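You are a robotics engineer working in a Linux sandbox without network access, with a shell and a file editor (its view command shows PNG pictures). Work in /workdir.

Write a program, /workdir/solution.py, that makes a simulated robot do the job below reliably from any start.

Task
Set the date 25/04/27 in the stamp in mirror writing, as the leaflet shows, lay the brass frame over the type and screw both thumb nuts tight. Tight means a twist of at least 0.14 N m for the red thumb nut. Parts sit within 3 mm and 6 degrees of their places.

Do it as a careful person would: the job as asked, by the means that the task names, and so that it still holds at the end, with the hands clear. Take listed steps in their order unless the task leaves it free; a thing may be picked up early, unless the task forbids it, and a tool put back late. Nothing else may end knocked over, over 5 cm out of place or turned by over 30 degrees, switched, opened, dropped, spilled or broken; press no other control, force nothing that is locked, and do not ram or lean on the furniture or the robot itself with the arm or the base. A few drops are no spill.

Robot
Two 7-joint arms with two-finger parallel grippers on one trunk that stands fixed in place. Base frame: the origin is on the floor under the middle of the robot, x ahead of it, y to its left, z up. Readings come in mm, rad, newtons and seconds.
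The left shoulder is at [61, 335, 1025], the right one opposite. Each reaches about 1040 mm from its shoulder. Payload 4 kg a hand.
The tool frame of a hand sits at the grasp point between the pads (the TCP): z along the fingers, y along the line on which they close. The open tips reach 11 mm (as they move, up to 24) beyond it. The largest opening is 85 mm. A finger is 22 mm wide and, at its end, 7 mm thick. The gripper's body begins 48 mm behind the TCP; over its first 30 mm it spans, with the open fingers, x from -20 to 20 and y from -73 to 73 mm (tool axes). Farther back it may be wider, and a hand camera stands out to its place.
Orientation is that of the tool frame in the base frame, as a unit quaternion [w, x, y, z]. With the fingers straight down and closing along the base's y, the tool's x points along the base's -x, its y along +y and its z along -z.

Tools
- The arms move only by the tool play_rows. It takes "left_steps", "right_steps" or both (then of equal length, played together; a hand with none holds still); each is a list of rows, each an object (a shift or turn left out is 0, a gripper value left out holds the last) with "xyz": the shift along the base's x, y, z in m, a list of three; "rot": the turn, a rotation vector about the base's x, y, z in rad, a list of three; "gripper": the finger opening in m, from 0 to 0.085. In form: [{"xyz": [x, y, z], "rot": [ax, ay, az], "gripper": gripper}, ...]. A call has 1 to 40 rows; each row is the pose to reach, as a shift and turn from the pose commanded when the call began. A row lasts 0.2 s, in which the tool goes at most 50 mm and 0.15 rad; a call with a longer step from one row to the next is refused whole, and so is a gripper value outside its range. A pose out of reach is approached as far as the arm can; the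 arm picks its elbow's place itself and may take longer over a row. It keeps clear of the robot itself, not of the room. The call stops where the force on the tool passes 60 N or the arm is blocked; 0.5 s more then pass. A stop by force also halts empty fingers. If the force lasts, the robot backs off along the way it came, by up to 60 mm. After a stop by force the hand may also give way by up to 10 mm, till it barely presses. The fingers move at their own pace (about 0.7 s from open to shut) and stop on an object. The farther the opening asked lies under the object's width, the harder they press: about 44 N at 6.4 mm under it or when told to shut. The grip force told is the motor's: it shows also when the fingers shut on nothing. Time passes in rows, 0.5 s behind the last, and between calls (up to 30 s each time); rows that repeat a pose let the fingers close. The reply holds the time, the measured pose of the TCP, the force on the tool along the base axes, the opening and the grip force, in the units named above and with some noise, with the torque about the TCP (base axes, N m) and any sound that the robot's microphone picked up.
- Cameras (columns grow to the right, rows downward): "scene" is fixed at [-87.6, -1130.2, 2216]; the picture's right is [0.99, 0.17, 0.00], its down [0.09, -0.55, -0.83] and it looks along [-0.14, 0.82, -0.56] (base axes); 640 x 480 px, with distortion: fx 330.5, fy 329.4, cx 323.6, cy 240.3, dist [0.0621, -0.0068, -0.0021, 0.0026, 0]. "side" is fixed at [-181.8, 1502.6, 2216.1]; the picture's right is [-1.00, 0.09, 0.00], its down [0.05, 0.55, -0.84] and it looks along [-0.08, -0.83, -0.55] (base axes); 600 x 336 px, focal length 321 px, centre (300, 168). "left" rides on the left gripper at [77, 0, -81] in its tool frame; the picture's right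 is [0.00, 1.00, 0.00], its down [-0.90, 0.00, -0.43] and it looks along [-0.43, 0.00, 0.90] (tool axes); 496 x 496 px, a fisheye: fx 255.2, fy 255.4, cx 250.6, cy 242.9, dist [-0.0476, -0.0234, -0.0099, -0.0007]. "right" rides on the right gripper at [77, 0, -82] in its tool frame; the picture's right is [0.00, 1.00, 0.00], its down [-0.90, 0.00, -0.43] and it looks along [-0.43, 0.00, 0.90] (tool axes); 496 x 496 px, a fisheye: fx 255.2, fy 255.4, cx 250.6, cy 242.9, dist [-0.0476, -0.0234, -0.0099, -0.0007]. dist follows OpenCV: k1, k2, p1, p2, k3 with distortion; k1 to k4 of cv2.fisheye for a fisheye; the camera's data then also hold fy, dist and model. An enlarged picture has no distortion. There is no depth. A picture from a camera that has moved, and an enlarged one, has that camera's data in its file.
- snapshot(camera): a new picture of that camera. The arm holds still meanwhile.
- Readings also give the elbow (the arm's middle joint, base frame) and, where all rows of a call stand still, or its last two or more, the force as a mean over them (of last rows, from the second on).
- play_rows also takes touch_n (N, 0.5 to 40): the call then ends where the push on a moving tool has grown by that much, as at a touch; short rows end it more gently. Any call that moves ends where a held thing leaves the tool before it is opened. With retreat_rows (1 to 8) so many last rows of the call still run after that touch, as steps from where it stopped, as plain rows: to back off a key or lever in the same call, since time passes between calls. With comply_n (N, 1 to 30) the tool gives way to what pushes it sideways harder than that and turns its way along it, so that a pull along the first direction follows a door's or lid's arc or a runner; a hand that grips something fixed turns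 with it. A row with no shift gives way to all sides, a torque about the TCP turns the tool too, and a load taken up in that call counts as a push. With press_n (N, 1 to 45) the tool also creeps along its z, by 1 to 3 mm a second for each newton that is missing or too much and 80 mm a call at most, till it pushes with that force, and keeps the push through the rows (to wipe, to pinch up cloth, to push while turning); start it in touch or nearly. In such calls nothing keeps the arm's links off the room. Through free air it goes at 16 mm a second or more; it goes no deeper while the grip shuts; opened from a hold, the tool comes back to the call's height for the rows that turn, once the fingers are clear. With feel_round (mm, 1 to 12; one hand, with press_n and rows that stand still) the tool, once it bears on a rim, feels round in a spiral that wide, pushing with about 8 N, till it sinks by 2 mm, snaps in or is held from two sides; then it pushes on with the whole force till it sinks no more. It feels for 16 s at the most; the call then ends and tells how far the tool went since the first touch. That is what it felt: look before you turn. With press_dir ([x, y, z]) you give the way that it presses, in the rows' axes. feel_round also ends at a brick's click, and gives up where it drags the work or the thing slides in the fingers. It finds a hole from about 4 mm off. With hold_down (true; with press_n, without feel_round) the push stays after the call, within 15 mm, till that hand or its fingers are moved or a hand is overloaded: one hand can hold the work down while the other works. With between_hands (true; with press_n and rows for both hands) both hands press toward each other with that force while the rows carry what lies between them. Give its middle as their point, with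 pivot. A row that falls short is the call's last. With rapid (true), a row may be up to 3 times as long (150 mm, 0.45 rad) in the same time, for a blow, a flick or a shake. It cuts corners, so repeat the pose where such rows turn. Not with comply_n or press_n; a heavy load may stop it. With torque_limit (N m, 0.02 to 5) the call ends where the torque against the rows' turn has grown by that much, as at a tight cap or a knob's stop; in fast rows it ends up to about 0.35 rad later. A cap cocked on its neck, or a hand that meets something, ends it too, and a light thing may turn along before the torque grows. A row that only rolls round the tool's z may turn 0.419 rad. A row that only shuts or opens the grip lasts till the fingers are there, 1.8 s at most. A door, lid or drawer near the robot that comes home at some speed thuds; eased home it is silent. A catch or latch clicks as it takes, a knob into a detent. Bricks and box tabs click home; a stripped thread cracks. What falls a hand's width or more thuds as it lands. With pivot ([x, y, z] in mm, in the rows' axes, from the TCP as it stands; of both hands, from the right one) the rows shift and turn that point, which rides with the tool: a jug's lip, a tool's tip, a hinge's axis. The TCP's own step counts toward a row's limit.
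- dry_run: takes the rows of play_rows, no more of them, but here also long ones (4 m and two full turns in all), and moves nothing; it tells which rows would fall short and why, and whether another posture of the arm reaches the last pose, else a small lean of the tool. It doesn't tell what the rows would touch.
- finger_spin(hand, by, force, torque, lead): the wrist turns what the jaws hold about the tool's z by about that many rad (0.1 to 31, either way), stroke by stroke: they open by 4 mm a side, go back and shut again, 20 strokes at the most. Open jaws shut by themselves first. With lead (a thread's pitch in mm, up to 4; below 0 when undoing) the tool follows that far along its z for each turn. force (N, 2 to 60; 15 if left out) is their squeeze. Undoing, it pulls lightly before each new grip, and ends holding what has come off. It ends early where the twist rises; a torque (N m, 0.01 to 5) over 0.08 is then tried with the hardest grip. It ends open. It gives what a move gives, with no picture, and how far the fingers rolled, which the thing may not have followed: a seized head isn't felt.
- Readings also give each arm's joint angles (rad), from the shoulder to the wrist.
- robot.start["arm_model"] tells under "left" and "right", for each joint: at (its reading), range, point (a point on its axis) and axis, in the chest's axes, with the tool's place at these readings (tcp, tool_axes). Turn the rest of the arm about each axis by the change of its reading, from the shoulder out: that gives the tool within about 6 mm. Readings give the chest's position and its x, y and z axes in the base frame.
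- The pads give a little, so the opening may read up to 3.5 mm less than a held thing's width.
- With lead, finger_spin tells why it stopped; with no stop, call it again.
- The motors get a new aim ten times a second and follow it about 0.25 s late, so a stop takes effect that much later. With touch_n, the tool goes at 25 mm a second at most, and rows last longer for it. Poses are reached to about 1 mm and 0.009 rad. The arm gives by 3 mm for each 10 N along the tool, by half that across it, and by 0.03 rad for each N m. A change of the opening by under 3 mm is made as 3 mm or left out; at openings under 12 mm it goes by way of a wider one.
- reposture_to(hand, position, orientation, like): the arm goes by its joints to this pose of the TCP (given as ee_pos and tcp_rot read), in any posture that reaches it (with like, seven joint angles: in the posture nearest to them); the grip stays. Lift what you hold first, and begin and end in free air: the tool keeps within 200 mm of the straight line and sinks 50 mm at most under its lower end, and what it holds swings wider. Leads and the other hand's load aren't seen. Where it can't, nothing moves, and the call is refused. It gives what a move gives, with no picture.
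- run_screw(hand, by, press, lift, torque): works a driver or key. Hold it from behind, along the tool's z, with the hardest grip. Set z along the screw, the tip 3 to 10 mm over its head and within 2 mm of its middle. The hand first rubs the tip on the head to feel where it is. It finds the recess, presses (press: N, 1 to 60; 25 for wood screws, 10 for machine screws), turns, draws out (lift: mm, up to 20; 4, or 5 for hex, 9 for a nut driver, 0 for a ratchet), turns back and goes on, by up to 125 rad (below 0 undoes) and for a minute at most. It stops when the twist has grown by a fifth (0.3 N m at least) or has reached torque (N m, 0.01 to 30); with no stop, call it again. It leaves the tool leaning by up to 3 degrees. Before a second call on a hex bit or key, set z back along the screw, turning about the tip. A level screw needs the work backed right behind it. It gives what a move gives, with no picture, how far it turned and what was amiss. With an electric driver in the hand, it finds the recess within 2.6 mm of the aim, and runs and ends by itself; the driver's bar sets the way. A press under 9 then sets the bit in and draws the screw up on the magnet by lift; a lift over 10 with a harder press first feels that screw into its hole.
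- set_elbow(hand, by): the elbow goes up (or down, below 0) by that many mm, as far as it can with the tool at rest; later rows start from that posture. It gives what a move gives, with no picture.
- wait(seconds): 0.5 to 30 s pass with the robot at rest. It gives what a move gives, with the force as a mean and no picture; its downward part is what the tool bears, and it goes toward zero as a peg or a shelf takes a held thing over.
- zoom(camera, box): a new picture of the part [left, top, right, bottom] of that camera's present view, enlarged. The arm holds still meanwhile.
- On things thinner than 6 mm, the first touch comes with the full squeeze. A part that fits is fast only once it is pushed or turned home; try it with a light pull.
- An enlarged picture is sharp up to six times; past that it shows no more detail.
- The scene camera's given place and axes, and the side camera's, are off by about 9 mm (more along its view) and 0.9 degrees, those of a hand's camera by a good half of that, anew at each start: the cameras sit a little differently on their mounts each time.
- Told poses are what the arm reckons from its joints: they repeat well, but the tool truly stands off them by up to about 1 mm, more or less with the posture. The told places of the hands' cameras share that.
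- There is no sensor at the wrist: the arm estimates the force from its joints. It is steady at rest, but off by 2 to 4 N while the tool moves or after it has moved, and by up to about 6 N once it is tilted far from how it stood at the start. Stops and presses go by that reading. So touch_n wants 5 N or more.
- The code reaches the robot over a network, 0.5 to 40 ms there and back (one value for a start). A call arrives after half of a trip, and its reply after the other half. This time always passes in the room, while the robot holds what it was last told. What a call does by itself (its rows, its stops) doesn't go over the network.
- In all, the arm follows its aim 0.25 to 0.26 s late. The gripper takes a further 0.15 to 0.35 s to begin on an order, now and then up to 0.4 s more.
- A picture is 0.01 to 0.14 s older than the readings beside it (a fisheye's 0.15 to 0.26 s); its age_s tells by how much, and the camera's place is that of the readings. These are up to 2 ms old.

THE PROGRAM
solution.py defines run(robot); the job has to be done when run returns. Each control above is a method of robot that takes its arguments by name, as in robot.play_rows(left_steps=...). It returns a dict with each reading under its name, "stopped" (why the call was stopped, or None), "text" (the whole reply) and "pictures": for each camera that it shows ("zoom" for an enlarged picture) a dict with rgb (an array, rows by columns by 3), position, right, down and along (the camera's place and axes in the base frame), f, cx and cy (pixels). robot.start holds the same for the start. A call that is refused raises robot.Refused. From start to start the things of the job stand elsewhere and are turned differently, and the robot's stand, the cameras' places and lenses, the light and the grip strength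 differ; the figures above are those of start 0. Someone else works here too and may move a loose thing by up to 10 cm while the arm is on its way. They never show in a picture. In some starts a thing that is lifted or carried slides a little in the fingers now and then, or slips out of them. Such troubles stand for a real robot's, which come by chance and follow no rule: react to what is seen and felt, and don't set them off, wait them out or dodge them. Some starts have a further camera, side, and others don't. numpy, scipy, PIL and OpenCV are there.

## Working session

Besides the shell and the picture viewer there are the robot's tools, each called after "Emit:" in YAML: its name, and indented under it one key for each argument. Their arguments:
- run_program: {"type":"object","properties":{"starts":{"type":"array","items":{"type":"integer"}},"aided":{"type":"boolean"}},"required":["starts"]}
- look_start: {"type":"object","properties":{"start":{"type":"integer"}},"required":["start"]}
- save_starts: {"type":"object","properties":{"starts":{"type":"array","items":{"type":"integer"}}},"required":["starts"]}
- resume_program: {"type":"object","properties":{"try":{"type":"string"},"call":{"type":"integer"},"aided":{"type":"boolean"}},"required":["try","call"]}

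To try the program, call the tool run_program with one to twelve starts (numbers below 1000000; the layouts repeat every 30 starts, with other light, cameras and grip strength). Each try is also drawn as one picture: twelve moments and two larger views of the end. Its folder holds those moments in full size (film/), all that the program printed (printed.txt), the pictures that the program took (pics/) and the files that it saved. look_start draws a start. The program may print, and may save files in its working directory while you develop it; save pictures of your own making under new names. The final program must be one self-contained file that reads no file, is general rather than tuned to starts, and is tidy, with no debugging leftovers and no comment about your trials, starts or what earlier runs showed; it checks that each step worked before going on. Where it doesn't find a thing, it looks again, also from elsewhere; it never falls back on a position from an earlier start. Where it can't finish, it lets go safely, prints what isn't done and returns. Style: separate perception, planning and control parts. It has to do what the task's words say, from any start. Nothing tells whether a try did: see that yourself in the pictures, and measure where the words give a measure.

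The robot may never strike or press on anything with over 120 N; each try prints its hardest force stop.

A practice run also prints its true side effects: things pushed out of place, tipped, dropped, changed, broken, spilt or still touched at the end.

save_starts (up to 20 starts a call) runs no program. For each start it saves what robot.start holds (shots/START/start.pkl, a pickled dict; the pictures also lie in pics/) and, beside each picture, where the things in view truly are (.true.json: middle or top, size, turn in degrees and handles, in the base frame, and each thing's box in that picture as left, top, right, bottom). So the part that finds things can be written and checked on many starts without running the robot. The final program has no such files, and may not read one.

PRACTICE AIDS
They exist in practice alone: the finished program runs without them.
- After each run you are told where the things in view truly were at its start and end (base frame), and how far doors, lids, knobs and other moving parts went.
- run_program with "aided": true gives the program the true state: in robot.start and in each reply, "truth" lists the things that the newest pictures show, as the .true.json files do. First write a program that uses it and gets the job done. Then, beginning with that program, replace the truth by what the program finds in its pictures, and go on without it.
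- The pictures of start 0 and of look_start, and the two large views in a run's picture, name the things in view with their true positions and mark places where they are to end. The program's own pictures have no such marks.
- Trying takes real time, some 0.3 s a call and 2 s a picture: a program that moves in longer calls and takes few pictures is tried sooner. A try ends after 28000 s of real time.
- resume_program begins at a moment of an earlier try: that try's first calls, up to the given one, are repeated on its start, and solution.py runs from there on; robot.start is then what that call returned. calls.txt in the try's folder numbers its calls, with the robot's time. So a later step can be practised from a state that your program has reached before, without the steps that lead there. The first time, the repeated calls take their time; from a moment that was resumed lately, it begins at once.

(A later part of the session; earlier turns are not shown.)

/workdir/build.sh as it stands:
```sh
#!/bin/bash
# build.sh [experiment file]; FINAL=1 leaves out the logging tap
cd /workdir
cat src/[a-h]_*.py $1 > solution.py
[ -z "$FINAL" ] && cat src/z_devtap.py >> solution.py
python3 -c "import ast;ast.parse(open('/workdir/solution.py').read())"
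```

View /workdir/pics/m.png

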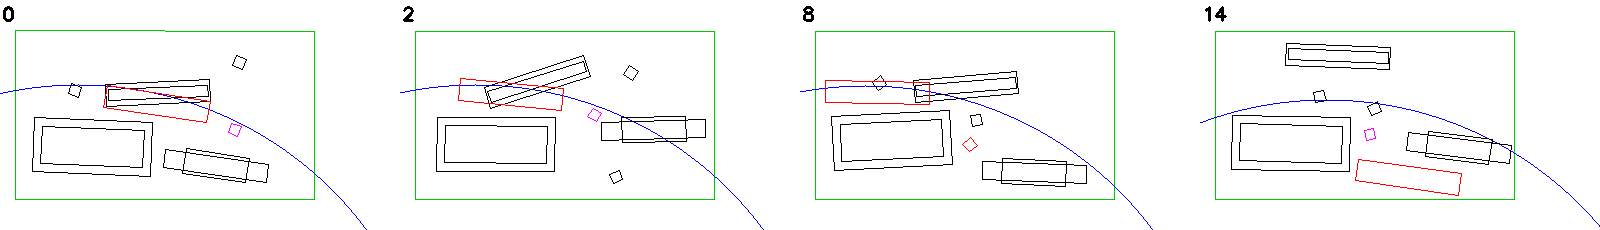

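```bash
cd /workdir && ./build.sh && wc -l src/*.py solution.py && cat src/a_parts.py src/g_job.py
```

```text
   120 src/a_parts.py
   338 src/b_fit.py
   222 src/c_find.py
   294 src/e_plan.py
   118 src/f_control.py
   440 src/g_job.py
    50 src/z_devtap.py
  1582 solution.py
  3164 total
"""Sets a date in a stamp in mirror writing, lays the clamp frame on and tightens both thumb nuts.

The file has five parts: dimensions, perception, planning, control and the job's steps.
Lengths are in mm and angles in rad. A pose is a 4 x 4 matrix in the robot's base frame.
"""
import cv2
import numpy as np
from scipy.spatial.transform import Rotation

# ======================================================================================
# Dimensions and geometry
# ======================================================================================

DATE = "25/04/27"
TABLE_HEIGHT = 720.0      # nominal; the height that counts is measured
MAT_HALF = (299.0, 168.0)     # the part of the green mat that lies free in front of the leaflet
BESIDE_MAT = 170.0        # the table goes on to the right of the mat

# Each part's origin is the middle of its top face, with x along its row or its length.
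HOLDER_HEIGHT, HOLDER_HALF = 33.6, (104.0, 22.0)
POCKET_PITCH, POCKET_HALF, POCKET_DEPTH = 18.0, (7.57, 12.03), 9.5
STUD_X, STUD_HEIGHT = 89.0, 17.45
TYPE_HEIGHT, STEM_HEIGHT, STEM_HALF, FOOT_HALF = 31.0, 19.0, (7.0, 8.5), (7.0, 11.5)
RACK_HALF, RACK_FLOOR = (118.0, 54.0), 8.0
FRAME_HALF, FRAME_THICKNESS, WINDOW_HALF = (104.0, 18.0), 5.0, (71.5, 9.5)
REST_HALF, REST_HEIGHT = (64.0, 25.0), 10.0
NUT_RADIUS, NUT_HEIGHT, THREAD_PITCH = 10.5, 12.0, 1.0

# Heights of the parts' top faces over the holder's, once they are in place.
FACE_SEAT = TYPE_HEIGHT - POCKET_DEPTH
FRAME_SEAT = FACE_SEAT - STEM_HEIGHT + FRAME_THICKNESS
NUT_SEAT = FRAME_SEAT + NUT_HEIGHT
THREAD_START = NUT_SEAT + 5.5

FULL_OPENING = 85.0
UP = np.array([0.0, 0.0, 1.0])
FINGERS_DOWN = np.diag([-1.0, 1.0, -1.0])


def tip_length(opening):
    """How far the finger tips reach beyond the TCP; they swing on 57.5 mm links."""
    return np.sqrt(57.5 ** 2 - (opening / 2 - 5.6) ** 2) - 33.0


def make_pose(position, rotation=np.eye(3)):
    pose = np.eye(4)
    pose[:3, :3], pose[:3, 3] = rotation, position
    return pose


def turn(vector):
    return Rotation.from_rotvec(vector).as_matrix()


def turn_vector(rotation):
    return Rotation.from_matrix(rotation).as_rotvec()


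def level_pose(position, yaw=0.0):
    return make_pose(position, turn(UP * yaw))


def nudge(delta):
    """The pose for a shift (first three values) and a turn (last three)."""
    return make_pose(delta[:3], turn(delta[3:]))


def difference(pose, other):
    """The nudge that takes `pose` to `other`, in the axes of `pose`."""
    between = np.linalg.inv(pose) @ other
    return np.r_[between[:3, 3], turn_vector(between[:3, :3])]


def shifted(pose, by):
    return make_pose(pose[:3, 3] + by, pose[:3, :3])


def at_height(pose, height):
    return shifted(pose, (height - pose[2, 3]) * UP)


def distance(pose, other):
    """The distance between two poses as seen from above."""
    return np.linalg.norm(pose[:2, 3] - other[:2, 3])


def transform(pose, points):
    return np.asarray(points, float) @ pose[:3, :3].T + pose[:3, 3]


def yaw_of(pose):
    return np.arctan2(pose[1, 0], pose[0, 0])


def wrap(angle, period=2 * np.pi):
    return (angle + period / 2) % period - period / 2


def heading(yaw):
    return np.array([np.cos(yaw), np.sin(yaw), 0.0])


def box_corners(low, high):
    return np.array([[x, y, z] for x in (low[0], high[0]) for y in (low[1], high[1])
                     for z in (low[2], high[2])], float)


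def type_seat(index):
    """Mirror writing runs from right to left, so the first character lies at the holder's +x end."""
    return make_pose([(3.5 - index) * POCKET_PITCH, 0, FACE_SEAT])


def nut_seat(end, height=NUT_SEAT):
    return make_pose([end * STUD_X, 0, height])


class Trouble(Exception):
    """A step did not work out."""


# ======================================================================================
# The job's steps
# ======================================================================================

# Searches as (ranges, freedom): for a part that should not have moved, and for one that may have.
STAMP_NEAR = ([2, 2, 0, 0, 0, 0], [2, 2, 0.3, 0, 0, 0.004])
STAMP_FAR = ([9, 9, 0, 0, 0, 0.06], [5, 5, 0.3, 0, 0, 0.05])
# Sideways offsets for renewed tries at a fit, in the holder's axes.
PROBES = [(0, 0), (0, 0), (0.5, 0), (-0.5, 0), (0, 0.5), (0, -0.5), (1, 0), (-1, 0)]


class Kind:
    """How one kind of part is held, and how it may slide between the fingers."""

    def __init__(self, name, outline, height, radius, widths, opening, near=None, far=None):
        self.name, self.outline, self.height, self.radius = name, outline, height, radius
        self.widths, self.opening, self.near, self.far = widths, opening, near, far


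A_TYPE = Kind("type", TYPE, TYPE_HEIGHT, 14.0, (14.5, 18.5), 26.0,
              ([2, 0, 0, 0, 0, 0], [2, 0.2, 0.3, 0.002, 0.005, 0.003]),
              ([7, 0, 6, 0, 0.25, 0], [4, 0.2, 4, 0.002, 0.2, 0.003]))
A_FRAME = Kind("frame", FRAME, FRAME_THICKNESS, FRAME_HALF[0], (33.0, 38.0), 46.0,
               ([2, 1, 0, 0, 0, 0.01], [2, 0.5, 0.5, 0.01, 0.02, 0.01]),
               ([8, 0, 5, 0, 0.12, 0], [5, 0.5, 3, 0.03, 0.1, 0.01]))
A_NUT = Kind("nut", NUT, NUT_HEIGHT, NUT_RADIUS, (17.0, 22.5), 28.0,
             ([2, 0, 0, 0, 0, 0], [2, 0.3, 0.3, 0, 0, 0]),
             ([6, 0, 5, 0, 0.3, 0], [4, 0.3, 3, 0, 0.2, 0]))
A_HOLDER = Kind("holder", stamp_outline(), HOLDER_HEIGHT, HOLDER_HALF[0], (34.0, 50.0), 50.0)


class Job:
    def __init__(self, robot):
        self.robot = robot
        self.arm = self.bench = None
        self.load = self.held = None        # the kind of part in the hand, and its pose there
        self.surveys = 0
        self.types_set, self.frame_laid, self.nuts_on, self.tight = 0, False, [], False

    # ---- the whole job

    def do(self):
        self.take_position()
        self.attempt(self.bring_holder_near)
        for index in range(len(DATE)):
            self.attempt(self.set_type, index)
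        self.attempt(self.lay_frame)
        for end in (1, -1):
            self.attempt(self.put_nut_on, end)
            self.attempt(self.run_nut_down, end)
        self.attempt(self.tighten)

    def attempt(self, step, *arguments, tries=5):
        for count in range(tries):
            try:
                if count or not self.surveys:
                    self.look_round()
                return step(*arguments)
            except (Trouble, self.robot.Refused) as trouble:
                print(f"{step.__name__}: {trouble}")
        raise Trouble(f"gave up after {tries} tries")

    def undone(self):
        steps = [(self.types_set == len(DATE), f"setting the characters {DATE[self.types_set:]}"),
                 (self.frame_laid, "laying the frame"), (len(self.nuts_on) == 2, "putting on both nuts"),
                 (self.tight, "tightening the nuts")]
        return [name for done, name in steps if not done]

    def withdraw(self):
        """Sets down what is still in the hand and takes the hand clear."""
        if self.load and self.holds():
            self.set_aside()
        self.go(survey_poses(self.arm.shoulder, self.bench.mat, 0)[1])

    # ---- moving and handling

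    def go(self, goal, opening=None):
        arm = self.arm
        arm.move(*travel_path(arm.shoulder, arm.aim, goal, self.bench.table + TRAVEL_HEIGHT), opening=opening)

    def go_look(self, pose, back, height, opening=None):
        tool = tool_pose(transform(pose, [back, 0, height]), yaw_of(pose))
        self.go(within_reach(self.arm.shoulder, tool), None if self.load else opening)

    def holds(self):
        return self.load.widths[0] < self.arm.opening < self.load.widths[1]

    def grasp(self, kind, grip, part):
        self.arm.move(grip, pace=5.0, rest=1, touch_n=14.0)
        self.arm.set_fingers(0.0)
        self.load, self.held = kind, centred(np.linalg.inv(self.arm.tool) @ part)
        if not self.holds():
            width = self.arm.opening
            self.release()
            raise Trouble(f"the fingers shut to {width} mm instead of on the {kind.name}")

    def release(self):
        self.arm.set_fingers(max(self.load.opening, self.arm.opening + 6))
        self.load = self.held = None

    def tool_for(self, part):
        return part @ np.linalg.inv(self.held)

    def set_aside(self, keep_free=()):
        """Puts the load down on the nearest free place of the table, and tells its pose there."""
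        arm, bench = self.arm, self.bench
        part = arm.tool @ self.held
        part = at_height(level_pose(part[:3, 3], yaw_of(part)), bench.table + self.load.height)
        part = shifted(part, bench.free_shift(part, self.tool_for(part), self.load.opening, self.load.radius, keep_free))
        goal = self.tool_for(part)
        self.go(shifted(goal, GRIP_LIFT * UP))
        arm.move(shifted(goal, 5 * UP), pace=5.0, rest=0, touch_n=12.0)
        arm.lower(goal, 3.0)
        self.release()
        return part

    # ---- finding the things

    def take_position(self):
        """Finds the mat, parks the arm that is farther from it and calibrates the other's camera."""
        arms = [Arm(self.robot, side) for side in ("left", "right")]
        views = [arm.view_of(arm.lens) for arm in arms]
        for spin in (0.7, -1.4, None):
            mat = find_mat(views)
            if mat is not None:
                break
            if spin is None:
                raise Trouble("the mat is not to be seen")
            for arm in arms:
                arm.move(tool_pose(arm.aim[:3, 3], yaw_and_lean(arm.aim)[0] + spin))
                views.append(arm.snapshot())
        arm, idle = sorted(arms, key=lambda arm: np.linalg.norm(arm.shoulder - mat[:3, 3]))
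        self.arm, self.bench = arm, Bench(mat, arm.shoulder)
        idle.move(*parking_path(idle.shoulder, idle.tool, mat))
        for pose in survey_poses(arm.shoulder, mat, 0):
            self.go(pose)
            if arm.calibrate():
                return
        raise Trouble("the hand's camera does not show the fingers clearly")

    def stamp(self):
        return stamp_outline(self.types_set, self.frame_laid, self.nuts_on)

    def look_round(self):
        """Looks over the whole table and finds every part anew."""
        arm, bench, views = self.arm, self.bench, []
        if self.load and not self.holds():
            self.load = self.held = None
        for pose in survey_poses(arm.shoulder, bench.mat, self.surveys):
            self.go(pose, None if self.load else FULL_OPENING)
            views.append(arm.snapshot())
        self.surveys += 1
        survey = Survey(views, bench.mat)
        self.find_holder(survey.frames(HOLDER_HEIGHT + FRAME_SEAT) if self.frame_laid else survey.holders())
        bench.rack, bench.types = next(iter(survey.racks()), None), []
        bench.nuts = survey.nuts([(bench.holder, [((-104, -22, -HOLDER_HEIGHT), (104, 22, THREAD_START))])])
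        if not self.frame_laid and self.load is not A_FRAME:
            bench.frame = bench.rest = next(iter(survey.frames()), None)

    def find_holder(self, guesses):
        bench = self.bench
        for guess in guesses:
            guess = at_height(guess, bench.table + HOLDER_HEIGHT)
            if self.look_at_holder(guess if bench.holder is None else facing(guess, yaw_of(bench.holder))):
                return
        raise Trouble("the holder is not to be seen")

    def look_at_holder(self, guess):
        """Measures the holder from above; the first time this also gives the table's height."""
        bench = self.bench
        self.go_look(guess, 0, 85, FULL_OPENING)
        view = self.arm.zoom(transform(guess, box_corners((-116, -32, 0), (116, 32, 20))))
        ranges, freedom = STAMP_FAR
        fit = measure(view, self.stamp(), guess, ranges, freedom)
        fit = measure(view, self.stamp(), fit.pose, np.divide(ranges, 4), [5, 5, 0.3 if self.types_set else 3, 0, 0, 0.05])
        if fit.good:
            bench.holder = fit.pose
            bench.mat = at_height(bench.mat, fit.pose[2, 3] - HOLDER_HEIGHT)
        return fit.good

    def track_stamp(self, view):
        solids = [(view.tool @ self.held, self.load.outline.boxes)] if self.load else []
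        fit = track(view, self.stamp(), self.bench.holder, STAMP_NEAR, STAMP_FAR, solids)
        if not fit.good:
            raise Trouble("the holder is no longer where it was")
        self.bench.holder = fit.pose

    def track_load(self, view):
        if not self.holds():
            raise Trouble(f"the {self.load.name} is no longer in the hand")
        fit = track(view, self.load.outline, view.tool @ self.held, self.load.near, self.load.far)
        if not fit.good:
            raise Trouble(f"the {self.load.name} does not sit in the hand as it did")
        self.held = np.linalg.inv(view.tool) @ fit.pose

    # ---- making the holder workable

    def bring_holder_near(self):
        arm, bench = self.arm, self.bench
        while not bench.holder_workable():
            spot, in_way = bench.holder_spot()
            for nut in in_way:
                self.shift_nut(nut, [(spot, HOLDER_HALF)])
            if in_way and not self.look_at_holder(bench.holder):
                raise Trouble("the holder is no longer where it was")
            self.carry_holder(spot)
            if not self.look_at_holder(spot):
                raise Trouble("the holder is not where it was set down")

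    def carry_holder(self, spot):
        arm, bench = self.arm, self.bench
        grip = reachable_grip(arm.shoulder, bench.holder[:3, 3] - 22 * UP, yaw_of(bench.holder), 44.0, rise=22.0)
        self.go(shifted(grip, GRIP_LIFT * UP), 66.0)
        self.track_stamp(arm.zoom(transform(bench.holder, box_corners((-110, -28, 0), (20, 28, 20)))))
        lift = bench.lift_between(bench.holder, spot) * UP
        self.grasp(A_HOLDER, grip, bench.holder)
        goal = finger_pose(spot[:3, 3] - 22 * UP, yaw_of(spot), 44.0)
        try:
            arm.move(within_reach(arm.shoulder, shifted(grip, lift), 0.0), shifted(goal, lift), pace=10.0)
        finally:
            arm.lower(at_height(arm.aim, goal[2, 3]), 6.0, force=10.0, pace=2.5)
            self.release()

    # ---- seating a part on the stamp

    def align(self, seat, lift, shown):
        """Holds the load over its seat and measures both in one picture of the box `shown`."""
        self.go(self.tool_for(shifted(self.bench.holder @ seat, lift * UP)))
        view = self.arm.zoom(transform(self.bench.holder @ seat, box_corners(*shown)))
        self.track_load(view)
        self.track_stamp(view)
        return view

    # ---- the types

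    def set_type(self, index):
        if self.load is not A_TYPE:
            self.pick_type(DATE[index])
        self.insert_type(type_seat(index))
        self.check_type(index)
        self.types_set = index + 1

    def read_rack(self):
        bench = self.bench
        if bench.rack is None:
            raise Trouble("the rack is not to be seen")
        faces = at_height(bench.rack, bench.table + RACK_FLOOR + TYPE_HEIGHT)
        self.go_look(faces, 50, 130, FULL_OPENING)
        views = [self.arm.zoom(transform(faces, box_corners((side * 125, -60, 0), (side * -10, 60, 0))))
                 for side in (-1, 1)]
        bench.types = read_types(views, faces, RACK_HALF)

    def pick_type(self, character):
        arm, bench = self.arm, self.bench
        if not bench.types:
            self.read_rack()
        guess = next((pose for name, pose in bench.types if name == character), None)
        if guess is None:
            raise Trouble(f"no type '{character}' is to be seen")
        self.go(shifted(self.type_grip(guess), 22 * UP), 30.0)
        view = arm.zoom(transform(guess, box_corners((-16, -20, -TYPE_HEIGHT), (16, 20, 0))))
        fit = measure(view, TYPE, guess, [4, 4, 0, 0, 0, 0.1], [3, 3, 0.3, 0, 0, 0.1])
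        if not fit.good or not shows_character(view, fit.pose, character):
            raise Trouble(f"the type '{character}' is no longer where it was")
        bench.types = [(name, pose) for name, pose in bench.types if pose is not guess]
        self.grasp(A_TYPE, self.type_grip(fit.pose), fit.pose)

    def type_grip(self, pose):
        return reachable_grip(self.arm.shoulder, transform(pose, [-2.5, 0, -14]), yaw_of(pose), 2 * STEM_HALF[1])

    def insert_type(self, seat):
        arm = self.arm
        self.align(seat, TYPE_HEIGHT + 6, ((-50, -24, -FACE_SEAT), (14, 24, TYPE_HEIGHT + 6)))
        for probe in PROBES:
            self.align(seat, POCKET_DEPTH + 7, ((-45, -22, -FACE_SEAT), (8, 22, POCKET_DEPTH + 7)))
            goal = self.tool_for(self.bench.holder @ seat @ make_pose([*probe, 0]))
            if arm.lower(goal, 2.0) < POCKET_DEPTH - 5:
                return self.release()
        raise Trouble("the type does not go into its pocket")

    def check_type(self, index):
        arm, holder, seat = self.arm, self.bench.holder, type_seat(index)
        self.go(shifted(arm.aim, 35 * UP))
        view = arm.zoom(transform(holder @ seat, box_corners((-40, -22, -FACE_SEAT), (14, 22, 0))))
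        fit = measure(view, FACE, holder @ seat, [1.5, 1.5, 0, 0, 0, 0], [0.7, 0.7, 2, 0, 0, 0.05])
        error = difference(holder @ seat, fit.pose)
        if not fit.good or np.abs(error[:3]).max() > 2 or not shows_character(view, fit.pose, DATE[index]):
            raise Trouble("the type does not sit in its pocket")

    # ---- the frame

    def lay_frame(self):
        if self.load is not A_FRAME:
            self.pick_frame()
        arm, seat = self.arm, make_pose(FRAME_SEAT * UP)
        clear = FACE_SEAT - FRAME_SEAT + FRAME_THICKNESS
        self.align(seat, clear + 16, ((-112, -26, -FRAME_SEAT), (30, 26, clear + 16)))
        for probe in PROBES:
            self.align(seat, clear + 4, ((-108, -24, 0), (30, 24, clear + 4)))
            if arm.lower(self.tool_for(self.bench.holder @ seat @ make_pose([*probe, 0])), 1.0) < 4:
                break
        else:
            raise Trouble("the frame does not go over the types")
        self.release()
        self.frame_laid = True
        if not self.look_at_holder(self.bench.holder):
            self.frame_laid = False
            raise Trouble("the frame does not lie on the types")

    def pick_frame(self):
        arm, bench = self.arm, self.bench
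        if bench.frame is None:
            raise Trouble("the frame is not to be seen")
        self.go(shifted(self.frame_grip(bench.frame), 45 * UP), 45.0)
        view = arm.zoom(transform(bench.frame, box_corners((-116, -28, 0), (60, 28, 0))))
        fit = measure(view, FRAME, bench.frame, [9, 5, 0, 0, 0, 0.05], [5, 5, 1, 0, 0, 0.05])
        if not fit.good:
            raise Trouble("the frame is no longer where it was")
        self.grasp(A_FRAME, self.frame_grip(fit.pose), fit.pose)
        bench.frame, bench.rest = None, fit.pose

    def frame_grip(self, pose):
        return reachable_grip(self.arm.shoulder, pose[:3, 3] - 7 * UP, yaw_of(pose), 2 * FRAME_HALF[1])

    # ---- the nuts

    def pick_nut(self, guess, grip):
        arm, bench = self.arm, self.bench
        if grip is None:
            raise Trouble("there is no room to take the nut")
        self.go(shifted(grip, 25 * UP), NUT_OPENING)
        nut = level_pose(guess[:3, 3], yaw_and_lean(grip)[0])
        view = arm.zoom(transform(nut, box_corners((-22, -22, -NUT_HEIGHT), (22, 22, 0))))
        fit = measure(view, NUT, nut, [7, 7, 0, 0, 0, 0], [5, 5, 0.3, 0, 0, 0])
        if not fit.good:
            raise Trouble("the nut is no longer where it was")
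        self.grasp(A_NUT, shifted(grip, (fit.pose - nut)[:3, 3]), fit.pose)
        bench.nuts = [other for other in bench.nuts if other is not guess]

    def shift_nut(self, nut, keep_free=()):
        """Moves a nut to a free place within easy reach."""
        bench = self.bench
        self.pick_nut(nut, bench.nut_grip(nut))
        bench.nuts.append(self.set_aside(keep_free))
        return bench.nuts[-1]

    def put_nut_on(self, end):
        arm, bench = self.arm, self.bench
        if self.load is not A_NUT:
            if not bench.nuts:
                raise Trouble("no loose nut is to be seen")
            nut = min(bench.nuts, key=lambda nut: distance(nut, bench.stud(end)))
            if bench.nut_grip(nut, upright=True) is None:
                nut = self.shift_nut(nut)
            self.pick_nut(nut, bench.nut_grip(nut, upright=True))
        seat = nut_seat(end, THREAD_START) @ level_pose([0, 0, 0], bench.stroke_yaw(end) - yaw_of(bench.holder))
        for probe in PROBES:
            view = self.align(seat, 22, ((-45, -24, FRAME_SEAT - THREAD_START), (12, 24, 22)))
            stud = measure(view, STUD, bench.stud(end), [1, 1, 0, 0, 0, 0], [0.6, 0.6, 0, 0, 0, 0])
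            goal = self.tool_for(bench.holder @ seat @ make_pose([*probe, 0]))
            goal = shifted(goal, (stud.pose - bench.stud(end))[:3, 3] * stud.good)
            arm.move(shifted(goal, 8 * UP), pace=5.0, rest=0, touch_n=12.0)
            if arm.lower(goal, 3.0, pace=1.0) < 2:
                self.release()
                self.nuts_on.append(end)
                return
        raise Trouble("the nut does not go onto its stud")

    def nut_gap(self, end, yaw):
        """Opens the fingers round a nut and measures how far it stands over the frame."""
        arm, bench = self.arm, self.bench
        self.go(shifted(stroke_pose(bench.stud(end), yaw, 0.0), 18 * UP), STROKE_OPENING)
        seat = nut_seat(end) @ level_pose([0, 0, 0], yaw - yaw_of(bench.holder))
        view = arm.zoom(transform(bench.holder @ seat, box_corners((-50, -24, -NUT_HEIGHT), (22, 24, 6))))
        self.track_stamp(view)
        fit = measure(view, NUT, shifted(bench.holder @ seat, 3 * UP), [1, 1, 4, 0, 0, 0], [0.5, 0.5, 4, 0, 0, 0])
        if not fit.good:
            raise Trouble("the nut is not on its stud")
        arm.move(stroke_pose(bench.stud(end), yaw, 0.0), pace=5.0, rest=1, touch_n=14.0)
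        return fit.pose[2, 3] - bench.holder[2, 3] - NUT_SEAT

    def stroke(self, end, yaw, way=1, press=2.0, limit=0.28, rows=9):
        """Takes the nut at one end of the swing and turns it; tells how far, and whether the twist stopped it."""
        arm, stud = self.arm, self.bench.stud(end)
        now, start = wrap(yaw_and_lean(arm.aim)[0] - yaw), way * STROKE_ANGLE
        back = np.linspace(now, start, int(abs(start - now) / TURN_PER_ROW) + 2)
        poses = [stroke_pose(stud, yaw, angle) for angle in [*back, start, start]]
        stopped = arm.play(poses, {-1: 0.0})
        if stopped or not A_NUT.widths[0] < arm.opening < A_NUT.widths[1]:
            arm.set_fingers(STROKE_OPENING)
            raise Trouble("the fingers did not get hold of the nut")
        stopped = arm.play([stroke_pose(stud, yaw, angle, press) for angle in np.linspace(start, -start, rows + 1)],
                           torque_limit=limit)
        turned = abs(wrap(yaw_and_lean(arm.tool)[0] - yaw) - start)
        arm.set_fingers(STROKE_OPENING)
        return turned, stopped is not None

    def run_nut_down(self, end):
        """Runs a nut down to just over the frame; a lone tight nut would tip the frame."""
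        yaw, per_stroke = self.bench.stroke_yaw(end), THREAD_PITCH * STROKE_ANGLE / np.pi
        for _ in range(7):
            strokes = int((self.nut_gap(end, yaw) - 1.0) / per_stroke)
            if strokes < 2:
                return
            for _ in range(min(strokes, 12)):
                if self.stroke(end, yaw)[1]:
                    break
        raise Trouble("the nut does not run down its thread")

    def screw_home(self, end):
        """Turns a nut until the twist stops it; tells how far it went."""
        yaw, total = self.bench.stroke_yaw(end), 0.0
        self.nut_gap(end, yaw)
        for _ in range(20):
            turned, stopped = self.stroke(end, yaw, press=3.5, rows=14)
            total += turned
            if stopped:
                return total
        raise Trouble("the nut does not get tight")

    def tighten(self):
        self.screw_home(-1)
        self.stroke(-1, self.bench.stroke_yaw(-1), way=-1, limit=2.0)
        for end in (1, -1, 1, -1):
            self.screw_home(end)
        self.look_at_holder(self.bench.holder)
        self.tight = True


def run(robot):
    job = Job(robot)
    try:
        job.do()
    except (Trouble, robot.Refused) as trouble:
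        print(f"Stopped: {trouble}. Not done: {', '.join(job.undone())}.")
    try:
        if job.bench:
            job.withdraw()
    except (Trouble, robot.Refused) as trouble:
        print(f"The hand could not be taken clear: {trouble}")
```

```bash
cd /workdir && cat src/f_control.py src/e_plan.py src/z_devtap.py
```

```text
# ======================================================================================
# Control: one arm, its fingers and its camera
# ======================================================================================

class Arm:
    def __init__(self, robot, side):
        self.robot, self.side = robot, side
        self.reading = robot.start
        self.lens = robot.start["pictures"][side]
        self.shoulder = shoulder_of(robot.start, side)
        self.mount = np.linalg.inv(self.tool) @ told_camera(self.lens)
        self.told_mount = self.mount
        self.aim = self.tool

    # ---- readings

    def read(self, name):
        return self.reading[f"{self.side}_{name}"]

    @property
    def tool(self):
        w, x, y, z = self.read("tcp_rot")
        return make_pose(self.read("ee_pos"), Rotation.from_quat([x, y, z, w]).as_matrix())

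    @property
    def opening(self):
        return self.read("gripper_width")

    @property
    def winding(self):
        """How far the last joint has turned the tool from the middle of its range, about the upward axis."""
        return self.read("joint angles")[6] * (1 if self.side == "right" else -1)

    # ---- pictures

    def view_of(self, picture):
        rotation = told_camera(picture)[:3, :3] @ self.told_mount[:3, :3].T
        tool = make_pose(self.tool[:3, 3], rotation)
        return View(picture, tool @ self.mount, tool, self.opening)

    def calibrate(self):
        """Measures how the camera sits on the hand; tells whether that worked."""
        self.mount = self.told_mount
        views = [self.zoom(transform(self.tool, box_corners((-22, side * 30, -36), (22, side * 60, 22))))
                 for side in (-1, 1)]
        fit = fit_fingers(views)
        if fit.quality > 0.8:
            self.mount = np.linalg.inv(fit.pose) @ views[0].camera
        return fit.quality > 0.8

    def snapshot(self):
        return self.view_of(self.robot.snapshot(camera=self.side)["pictures"][self.side])

    def zoom(self, points):
        """An enlarged picture that shows these points."""
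        box = zoom_box(self.lens, self.tool @ self.mount, np.array(points))
        return self.view_of(self.robot.zoom(camera=self.side, box=box)["pictures"]["zoom"])

    # ---- motion

    def play(self, poses, fingers=None, **options):
        """Plays the poses as one call's rows and tells why the arm stopped early, or None.

        Rows count from the commanded pose, which `aim` keeps track of. `fingers` maps rows to openings.
        """
        start = self.aim
        rows = [{"xyz": ((pose[:3, 3] - start[:3, 3]) / 1000).tolist(),
                 "rot": turn_vector(pose[:3, :3] @ start[:3, :3].T).tolist()} for pose in poses]
        for row, opening in (fingers or {}).items():
            rows[row]["gripper"] = float(opening) / 1000
        self.reading = self.robot.play_rows(**{f"{self.side}_steps": rows}, **options)
        stopped = self.reading["stopped"]
        if not stopped:
            self.aim = poses[-1]
        elif "row's line" in self.reading["text"]:
            way = poses[-1][:3, 3] - start[:3, 3]
            self.aim = shifted(start, way * ((self.tool - start)[:3, 3] @ way) / (way @ way))
        else:
            self.aim = self.tool
        return stopped

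    def follow(self, waypoints, opening=None, pace=40.0, rest=2, **options):
        """Goes straight from waypoint to waypoint and rests at the last, so that pictures are true."""
        here, winding, poses = self.aim, self.winding, []
        for there in waypoints:
            leg, winding = plan_leg(self.shoulder, here, there, winding, pace)
            poses += leg + [there]
            here = there
        for part in split_path(self.aim, poses[:-1] + [here] * rest):
            stopped = self.play(part, None if opening is None else {0: opening}, **options)
            if stopped:
                return stopped
            opening = None
        return None

    def move(self, *waypoints, **options):
        """A move through free air; where it ends shows how well the commanded pose is known."""
        for _ in range(3):
            stopped = self.follow(waypoints, **options)
            if stopped:
                raise Trouble(f"the arm was stopped: {stopped}")
            error = difference(self.aim, self.tool)
            if np.linalg.norm(error[:3]) < 2.5 and np.linalg.norm(error[3:]) < 0.025:
                self.aim = self.aim @ nudge(0.15 * error)
                return
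            self.aim, waypoints = self.tool, waypoints[-1:]
        raise Trouble("the arm did not get to its goal")

    def lower(self, goal, beyond, force=5.0, pace=1.5):
        """Sinks straight down on this pose and a little beyond; tells how high over it the tool stopped."""
        waypoints = [at_height(goal, self.aim[2, 3] - 1), shifted(goal, -beyond * UP)]
        self.follow(waypoints, pace=pace, rest=0, touch_n=force)
        return self.tool[2, 3] - goal[2, 3]

    def set_fingers(self, opening):
        self.play([self.aim], {0: opening})


# ======================================================================================
# Planning
# ======================================================================================

WRIST_TO_TCP = 309.5
ARM_REACH = 728.0         # shoulder to wrist, a little short of the stretched arm
HAND_BOXES = [((-21, -73, -85), (21, 73, -42)), ((-45, -45, -220), (45, 45, -56)),      # body and wrist
              ((35, -25, -130), (105, 25, -62))]                                        # camera
TRAVEL_HEIGHT = 115.0     # of the TCP over the table; whatever is carried then clears everything
GRIP_LIFT = 30.0          # this much of the way to and from a grip is straight up and down
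ROWS_PER_CALL, TURN_PER_ROW = 40, 0.14
NUT_OPENING, STROKE_OPENING, STROKE_ANGLE = 33.0, 27.0, 0.62


def shoulder_of(start, side):
    point = start["arm_model"][side]["point"]
    return np.array([point[0][0], point[0][1], point[1][2]]) + start["chest position"]


def told_camera(picture):
    axes = np.array([picture["right"], picture["down"], picture["along"]], float).T
    return make_pose(picture["position"], Rotation.from_matrix(axes).as_matrix())


def zoom_box(lens, camera, points):
    pixels = project(lens, camera, points)
    middle = (pixels.min(axis=0) + pixels.max(axis=0)) / 2
    half = np.maximum(np.ptp(pixels, axis=0) / 2, 30)
    size = np.array(lens["rgb"].shape[1::-1])
    return [int(value) for value in np.r_[np.clip(middle - half, 0, size - 20), np.clip(middle + half, 20, size)]]


def tool_pose(position, yaw, lean=(0.0, 0.0, 0.0)):
    """Fingers down, the camera looking along `yaw`, then turned by the rotation vector `lean`."""
    return make_pose(position, turn(lean) @ turn(UP * yaw) @ FINGERS_DOWN)


def yaw_and_lean(tool):
    axis = np.cross(-UP, tool[:3, 2])
    lean = axis * np.arctan2(np.linalg.norm(axis), -tool[2, 2]) / max(np.linalg.norm(axis), 1e-9)
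    return yaw_of(turn(-lean) @ tool[:3, :3] @ FINGERS_DOWN), lean


def bearing(shoulder, position):
    return np.arctan2(position[1] - shoulder[1], position[0] - shoulder[0])


def winding_for(shoulder, position, yaw):
    """About how far the last joint is from the middle of its range with the tool at this yaw."""
    return wrap(yaw - bearing(shoulder, position) - np.pi)


def plan_leg(shoulder, here, there, winding, pace):
    """Poses along a straight line; the tool turns the way round that the last joint allows."""
    (yaw, lean), (end_yaw, end_lean) = yaw_and_lean(here), yaw_and_lean(there)
    start, end = here[:3, 3], there[:3, 3]
    winding += wrap(winding_for(shoulder, start, yaw) - winding)
    swing = wrap(bearing(shoulder, end) - bearing(shoulder, start))
    spin = wrap(end_yaw - yaw)
    if abs(winding + spin - swing) > max(np.pi, abs(winding) + 0.2):
        spin -= 2 * np.pi * np.sign(winding + spin - swing)
    count = int(np.ceil(max(np.linalg.norm(end - start) / pace,
                            (abs(spin) + np.linalg.norm(end_lean - lean)) / TURN_PER_ROW, 1)))
    poses = [tool_pose(start + (end - start) * share, yaw + spin * share, lean + (end_lean - lean) * share)
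             for share in np.arange(1, count + 1) / count]
    return poses, winding + spin - swing


def split_path(start, poses):
    """Cuts a path into calls whose rows are few enough and turn less than half a turn."""
    parts = [[]]
    for pose in poses:
        if len(parts[-1]) == ROWS_PER_CALL or np.linalg.norm(difference(start, pose)[3:]) > 2.9:
            start = parts[-1][-1]
            parts.append([])
        parts[-1].append(pose)
    return parts


def overreach(shoulder, tool):
    """By how much the wrist would lie beyond the arm's reach with the tool at this pose."""
    return np.linalg.norm(tool[:3, 3] - WRIST_TO_TCP * tool[:3, 2] - shoulder) - ARM_REACH


def within_reach(shoulder, tool, spare=12.0):
    """The pose, drawn toward the shoulder as far as the arm needs."""
    back = -2.0 * heading(bearing(shoulder, tool[:3, 3]))
    for _ in range(200):
        if overreach(shoulder, tool) <= -spare:
            break
        tool = shifted(tool, back)
    return tool


def box_distance(pose, half, points):
    """How far points lie outside a rectangle on the table; below 0 inside it."""
    beyond = np.abs(transform(np.linalg.inv(pose), points)[..., :2]) - half
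    return np.linalg.norm(beyond.clip(0), axis=-1) + beyond.max(axis=-1).clip(None, 0)


def parking_path(shoulder, tool, mat):
    """Draws the idle hand in, then swings it outward until it is well clear of the mat."""
    start, yaw, path = bearing(shoulder, tool[:3, 3]), yaw_and_lean(tool)[0], []
    for swing in np.sign(shoulder[1]) * np.arange(0.0, 1.7, 0.2):
        position = shoulder + 300 * heading(start + swing) + 50 * UP
        path.append(tool_pose(position, yaw + swing))
        if box_distance(mat, MAT_HALF, position) > 370:
            break
    return path


def survey_poses(shoulder, mat, count):
    """Three places to look from; each further survey takes others."""
    aside, back = [(0, -60), (50, 0), (-50, -110)][count % 3]
    return [within_reach(shoulder, tool_pose(transform(mat, [x + aside, back, 210]), yaw_of(mat)))
            for x in (-150, 40, 230)]


def way_up(shoulder, tool, height):
    """Straight up to this height; at the edge of the arm's reach the last part draws in."""
    if tool[2, 3] > height - 3:
        return []
    top = within_reach(shoulder, at_height(tool, height), 3.0)
    return [top] if distance(top, tool) < 1 else [at_height(tool, min(height, tool[2, 3] + GRIP_LIFT)), top]


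def travel_path(shoulder, here, there, height):
    """Up to the travel height, across, and down again."""
    if distance(here, there) < 6 and np.linalg.norm(difference(here, there)[3:]) < 0.15:
        return [there]
    return [*way_up(shoulder, here, height), *way_up(shoulder, there, height)[::-1], there]


def finger_pose(tips, yaw, width, lean=(0.0, 0.0, 0.0)):
    """The tool's pose that brings the finger tips to this point when they are `width` apart."""
    return tool_pose(tips, yaw, lean) @ make_pose(-tip_length(width) * UP)


def reachable_grip(shoulder, tips, yaw, width, rise=0.0):
    """A grip from above that leans outward no more than the reach needs; `rise` keeps a leaning finger up."""
    outward = -heading(bearing(shoulder, tips) + np.pi / 2)
    for lean in np.arange(0.0, 0.5, 0.02):
        grip = finger_pose(tips + rise * lean * UP, yaw, width, lean * outward)
        if overreach(shoulder, shifted(grip, GRIP_LIFT * UP)) < -3:
            return grip
    raise Trouble("a part is out of reach")


def centred(held):
    """A part's pose in the hand once the flat pads have squared it up between them."""
    pitch = np.arctan2(held[0, 2], -held[2, 2])
    return make_pose(held[:3, 3] * [1, 0, 1], turn([0, -pitch, 0]) @ FINGERS_DOWN)


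def hand_gap(tool, opening, points):
    """The least distance between these points and the gripper with its camera."""
    local = transform(np.linalg.inv(tool), points)
    return min(np.maximum(np.array(low) - local, local - high).max(axis=1).min()
               for low, high in finger_boxes(opening) + HAND_BOXES)


def grid_points(pose, half, step):
    axes = [np.linspace(-extent, extent, int(2 * extent / step) + 2) for extent in half]
    return transform(pose, np.stack(np.meshgrid(*axes, [0.0]), axis=-1).reshape(-1, 3))


def stroke_pose(stud, yaw, angle, press=0.0):
    """Finger tips round a nut, set off away from the types so that they can swing. `stud` has x outward."""
    tips = stud[:3, 3] + 4.0 * heading(yaw_of(stud) + angle) + (NUT_SEAT - 6.5 - press) * UP
    return finger_pose(tips, yaw + angle, 2 * NUT_RADIUS)


class Bench:
    """Where the things on the table are, and where that leaves room."""

    def __init__(self, mat, shoulder):
        self.mat, self.shoulder = mat, shoulder
        self.holder = self.rack = self.frame = self.rest = None
        self.nuts = []          # the loose ones
        self.types = []         # (character, pose) of the loose ones

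    @property
    def table(self):
        return self.mat[2, 3]

    def stud(self, end):
        """The foot of the stud at this end of the holder, with x pointing outward."""
        return self.holder @ level_pose([end * STUD_X, 0, 0], 0.0 if end > 0 else np.pi)

    def blocks(self, without=()):
        """Each thing as blocks: (pose of the top face, half sizes)."""
        things = [(self.holder, HOLDER_HEIGHT, HOLDER_HALF), (self.holder, HOLDER_HEIGHT + THREAD_START, (100, 11)),
                  (self.rack, RACK_FLOOR + 4, RACK_HALF), (self.rack, RACK_FLOOR + TYPE_HEIGHT, (102, 37)),
                  (self.frame, REST_HEIGHT + FRAME_THICKNESS, FRAME_HALF), (self.rest, REST_HEIGHT, REST_HALF),
                  *((nut, NUT_HEIGHT, (NUT_RADIUS, NUT_RADIUS)) for nut in self.nuts)]
        return [(at_height(pose, self.table + height), half) for pose, height, half in things
                if pose is not None and not any(pose is other for other in without)]

    def obstacles(self, without=()):
        """Points on top of the things, and on the sloping stands of the leaflets behind the mat."""
        x, z = np.meshgrid(np.arange(-300.0, 560.0, 12.0), np.arange(0.0, 270.0, 12.0))
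        stands = np.stack([x, MAT_HALF[1] - 10 + z * np.where(x < 110, 0.5, 0.2), z], axis=-1).reshape(-1, 3)
        return np.vstack([transform(self.mat, stands),
                          *(grid_points(pose, half, 5.0) for pose, half in self.blocks(without))])

    def room(self, points, without=()):
        """How far each point is from the nearest thing or edge of the working area."""
        area = self.mat @ make_pose([BESIDE_MAT / 4, -10, 0]), (MAT_HALF[0] + BESIDE_MAT / 4, MAT_HALF[1] - 5)
        return np.min([-box_distance(*area, points),
                       *(box_distance(pose, half, points) for pose, half in self.blocks(without))], axis=0)

    def spare(self, places, yaw):
        """For a holder at each of these places: the margin by which an upright hand reaches both studs.

        Nearness to the leaflets counts like a lack of reach.
        """
        ends = np.array([places + side * (STUD_X + 4) * heading(yaw) for side in (-1, 1)])
        wrists = ends * [1, 1, 0] + (self.table + 100 + WRIST_TO_TCP) * UP
        return np.minimum(ARM_REACH - np.linalg.norm(wrists - self.shoulder, axis=-1),
                          MAT_HALF[1] - 30 - transform(np.linalg.inv(self.mat), ends)[..., 1]).min(axis=0)

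    def holder_workable(self):
        return self.spare(self.holder[:3, 3], yaw_of(self.holder)) > 0

    def holder_spot(self):
        """The best workable place near the holder, and the nuts that lie in the way of it."""
        grid, options = grid_points(at_height(self.mat, self.holder[2, 3]), MAT_HALF, 4.0), []
        for spin in np.arange(-1.5, 1.55, 0.1):
            yaw = yaw_of(self.holder) + spin
            places = grid[self.spare(grid, yaw) > 2]
            places = places[self.room(places, [self.holder, *self.nuts]) > HOLDER_HALF[1] + 5]
            if abs(wrap(yaw - yaw_of(self.mat))) > 1.35 or not len(places):
                continue
            rim = places[:, None] + grid_points(level_pose([0, 0, 0], yaw), HOLDER_HALF, 15.0)
            room = self.room(rim, [self.holder, *self.nuts]).min(axis=1)
            if self.frame is not None:      # the fingers need room to take the frame by its middle
                room = np.minimum(room, box_distance(self.frame, (20, 36), rim).min(axis=1))
            in_way = [box_distance(level_pose(nut[:3, 3], yaw), HOLDER_HALF, places) < NUT_RADIUS + 12
                      for nut in self.nuts]
            cost = (np.linalg.norm(places - self.holder[:3, 3], axis=1) + 120 * abs(spin) + 90 * sum(in_way)
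                    + 20 * (10 - self.spare(places, yaw)).clip(0) + 20 * (16 - room).clip(0))
            best = np.where(room > 6, cost, np.inf).argmin()
            if room[best] > 6:
                options.append((cost[best], level_pose(places[best], yaw),
                                [nut for nut, hit in zip(self.nuts, in_way) if hit[best]]))
        if not options:
            raise Trouble("there is no free place for the holder within reach")
        return min(options, key=lambda option: option[0])[1:]

    def lift_between(self, start, end):
        """How high the holder must be carried from one pose to the other."""
        way = difference(start, end)
        swept = np.vstack([grid_points(start @ nudge(share * way), HOLDER_HALF, 11.0)
                           for share in np.linspace(0, 1, 12)])
        return 12 + max([0.0] + [pose[2, 3] - self.table for pose, half in self.blocks([self.holder])
                                 if box_distance(pose, half, swept).min() < 6])

    def nut_grip(self, nut, upright=False):
        """The grip on a nut that leaves most room round the hand. Leaning keeps the pads upright."""
        obstacles, options = self.obstacles([nut]), []
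        for lean in (0.0,) if upright else (0.0, 0.1, -0.1, 0.2, -0.2, 0.3, -0.3, 0.4, -0.4, 0.5, -0.5):
            for yaw in yaw_of(self.mat) + np.arange(0, 2 * np.pi, np.pi / 12):
                tips = nut[:3, 3] + (7 * abs(lean) - 9) * UP
                grip = finger_pose(tips, yaw, 2 * NUT_RADIUS, lean * heading(yaw + np.pi / 2))
                winding = abs(winding_for(self.shoulder, tips, yaw))
                if winding < 2.4 and overreach(self.shoulder, shifted(grip, GRIP_LIFT * UP)) < -4:
                    gap = min(hand_gap(shifted(grip, lift * UP), NUT_OPENING, obstacles) for lift in (0, 60))
                    options.append((min(gap, 7) - 3 * abs(lean) - 0.3 * winding, gap, grip))
        _, gap, grip = max(options, key=lambda option: option[0], default=(0, -1, None))
        return grip if gap > 0 else None

    def free_shift(self, thing, grip, opening, radius, keep_free=()):
        """The shortest shift that sets a gripped thing down within easy reach, with room round it and the hand."""
        spots = grid_points(self.mat, MAT_HALF, 10.0)
        room = np.min([self.room(spots, [thing]), *(box_distance(*area, spots) for area in keep_free)], axis=0)
        beyond = np.linalg.norm((spots - self.shoulder)[:, :2], axis=1) - ARM_REACH + 25
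        shifts = (spots - thing[:3, 3]) * [1, 1, 0]
        cost = np.linalg.norm(shifts, axis=1) + 30 * ((radius + 25 - room).clip(0) + beyond.clip(0))
        obstacles = self.obstacles([thing])
        return max(shifts[np.argsort(cost)[:60]],
                   key=lambda shift: min(5.0, hand_gap(shifted(grip, shift), opening, obstacles)))

    def stroke_yaw(self, end):
        """The tool's yaw for a nut: along the row, with the camera on the side that has room."""
        obstacles, stud = self.obstacles([self.holder]), self.stud(end)

        def merit(yaw):
            gap = min(hand_gap(stroke_pose(stud, yaw, angle), STROKE_OPENING, obstacles)
                      for angle in (-STROKE_ANGLE, STROKE_ANGLE))
            return min(gap, 15) - 30 * max(0.0, abs(winding_for(self.shoulder, stud[:3, 3], yaw)) - 2.0)

        return max((yaw_of(stud) + np.pi, yaw_of(stud)), key=merit)




class Tap:
    """development only: logs every call and pickles the replies"""
    def __init__(s, robot):
        s.r=robot; s.start=robot.start; s.Refused=robot.Refused; s.log=[('start',{},robot.start)]
    def __getattr__(s, name):
        f=getattr(s.r,name)
        def call(**k):
            o=f(**k); s.log.append((name,k,o))
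            side='left' if 'left_steps' in k else 'right' if 'right_steps' in k else k.get('hand',getattr(s,'side','left'))
            s.side=side
            if name not in('zoom','snapshot','dry_run'):
                extra=[l for l in o['text'].split('\n') if not l.startswith(('time_s','left_','right_','chest','left joints allow','right joints allow'))]
                LOG(f"  #{len(s.log)-1} t={o['time_s']} {name} {({a:(len(b) if 'steps' in a else b) for a,b in k.items()})} p={o[side+'_ee_pos']} F={o[side+'_wrist_force']} T={o[side+'_ft_torque']} w={o[side+'_gripper_width']} g={o[side+'_gripper_force']} j={np.round(o[side+'_joint angles'],2).tolist()} {' '.join(extra)}")
            else: LOG(f"  #{len(s.log)-1} {name} {k if name!='dry_run' else o['text']}")
            return o
        return call
def show(p): return np.r_[p[:3,3],np.degrees(Rotation.from_matrix(p[:3,:3]).as_euler('xyz'))].round(2)
LINES=[];FITS=[]
def LOG(*a): LINES.append(' '.join(map(str,a)))
_print=print
def print(*a): LOG('!!',*a);_print(f'#{len(TAP.log)-1}',*a)
def _wrap(cls,name):
    f=getattr(cls,name)
    def g(self,*a,**k):
        LOG('>',name,[x for x in a if isinstance(x,(int,float,str))])
        o=f(self,*a,**k)
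        if isinstance(o,(int,float,tuple,np.floating,np.bool_)): LOG('<',name,o)
        return o
    g.__name__=name;setattr(cls,name,g)
for _n in [n for n in vars(Job) if callable(getattr(Job,n)) and n not in('__init__','go','go_look','holds','tool_for','stamp','attempt','type_grip','frame_grip','track_load','track_stamp','grasp','release')]: _wrap(Job,_n)
_wrap(Arm,'lower');_wrap(Arm,'calibrate')
_measure=measure
def measure(view,outline,guess,ranges,freedom,solids=()):
    f=_measure(view,outline,guess,ranges,freedom,solids)
    n=next((k for k in('TYPE','FACE','FRAME','NUT','STUD') if globals()[k] is outline),'STAMP')
    FITS.append((len(TAP.log)-1,n,view.camera,view.tool,view.opening,outline.__dict__,guess,f.pose,ranges,freedom,solids))
    LOG(f'    fit{len(FITS)-1}',n,show(f.pose),'d',show(np.linalg.inv(guess)@f.pose),f'q={f.quality:.2f} n={f.count}')
    return f
_run=run
def run(robot):
    import pickle,traceback
    global TAP
    np.set_printoptions(suppress=True,linewidth=200,precision=2)
    TAP=Tap(robot)
    try: _run(TAP)
    except Exception: print(traceback.format_exc()[-900:])
    finally:
        pickle.dump(TAP.log,open('log.pkl','wb'));pickle.dump(FITS,open('fits.pkl','wb'));open('log.txt','w').write('\n'.join(LINES))
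```

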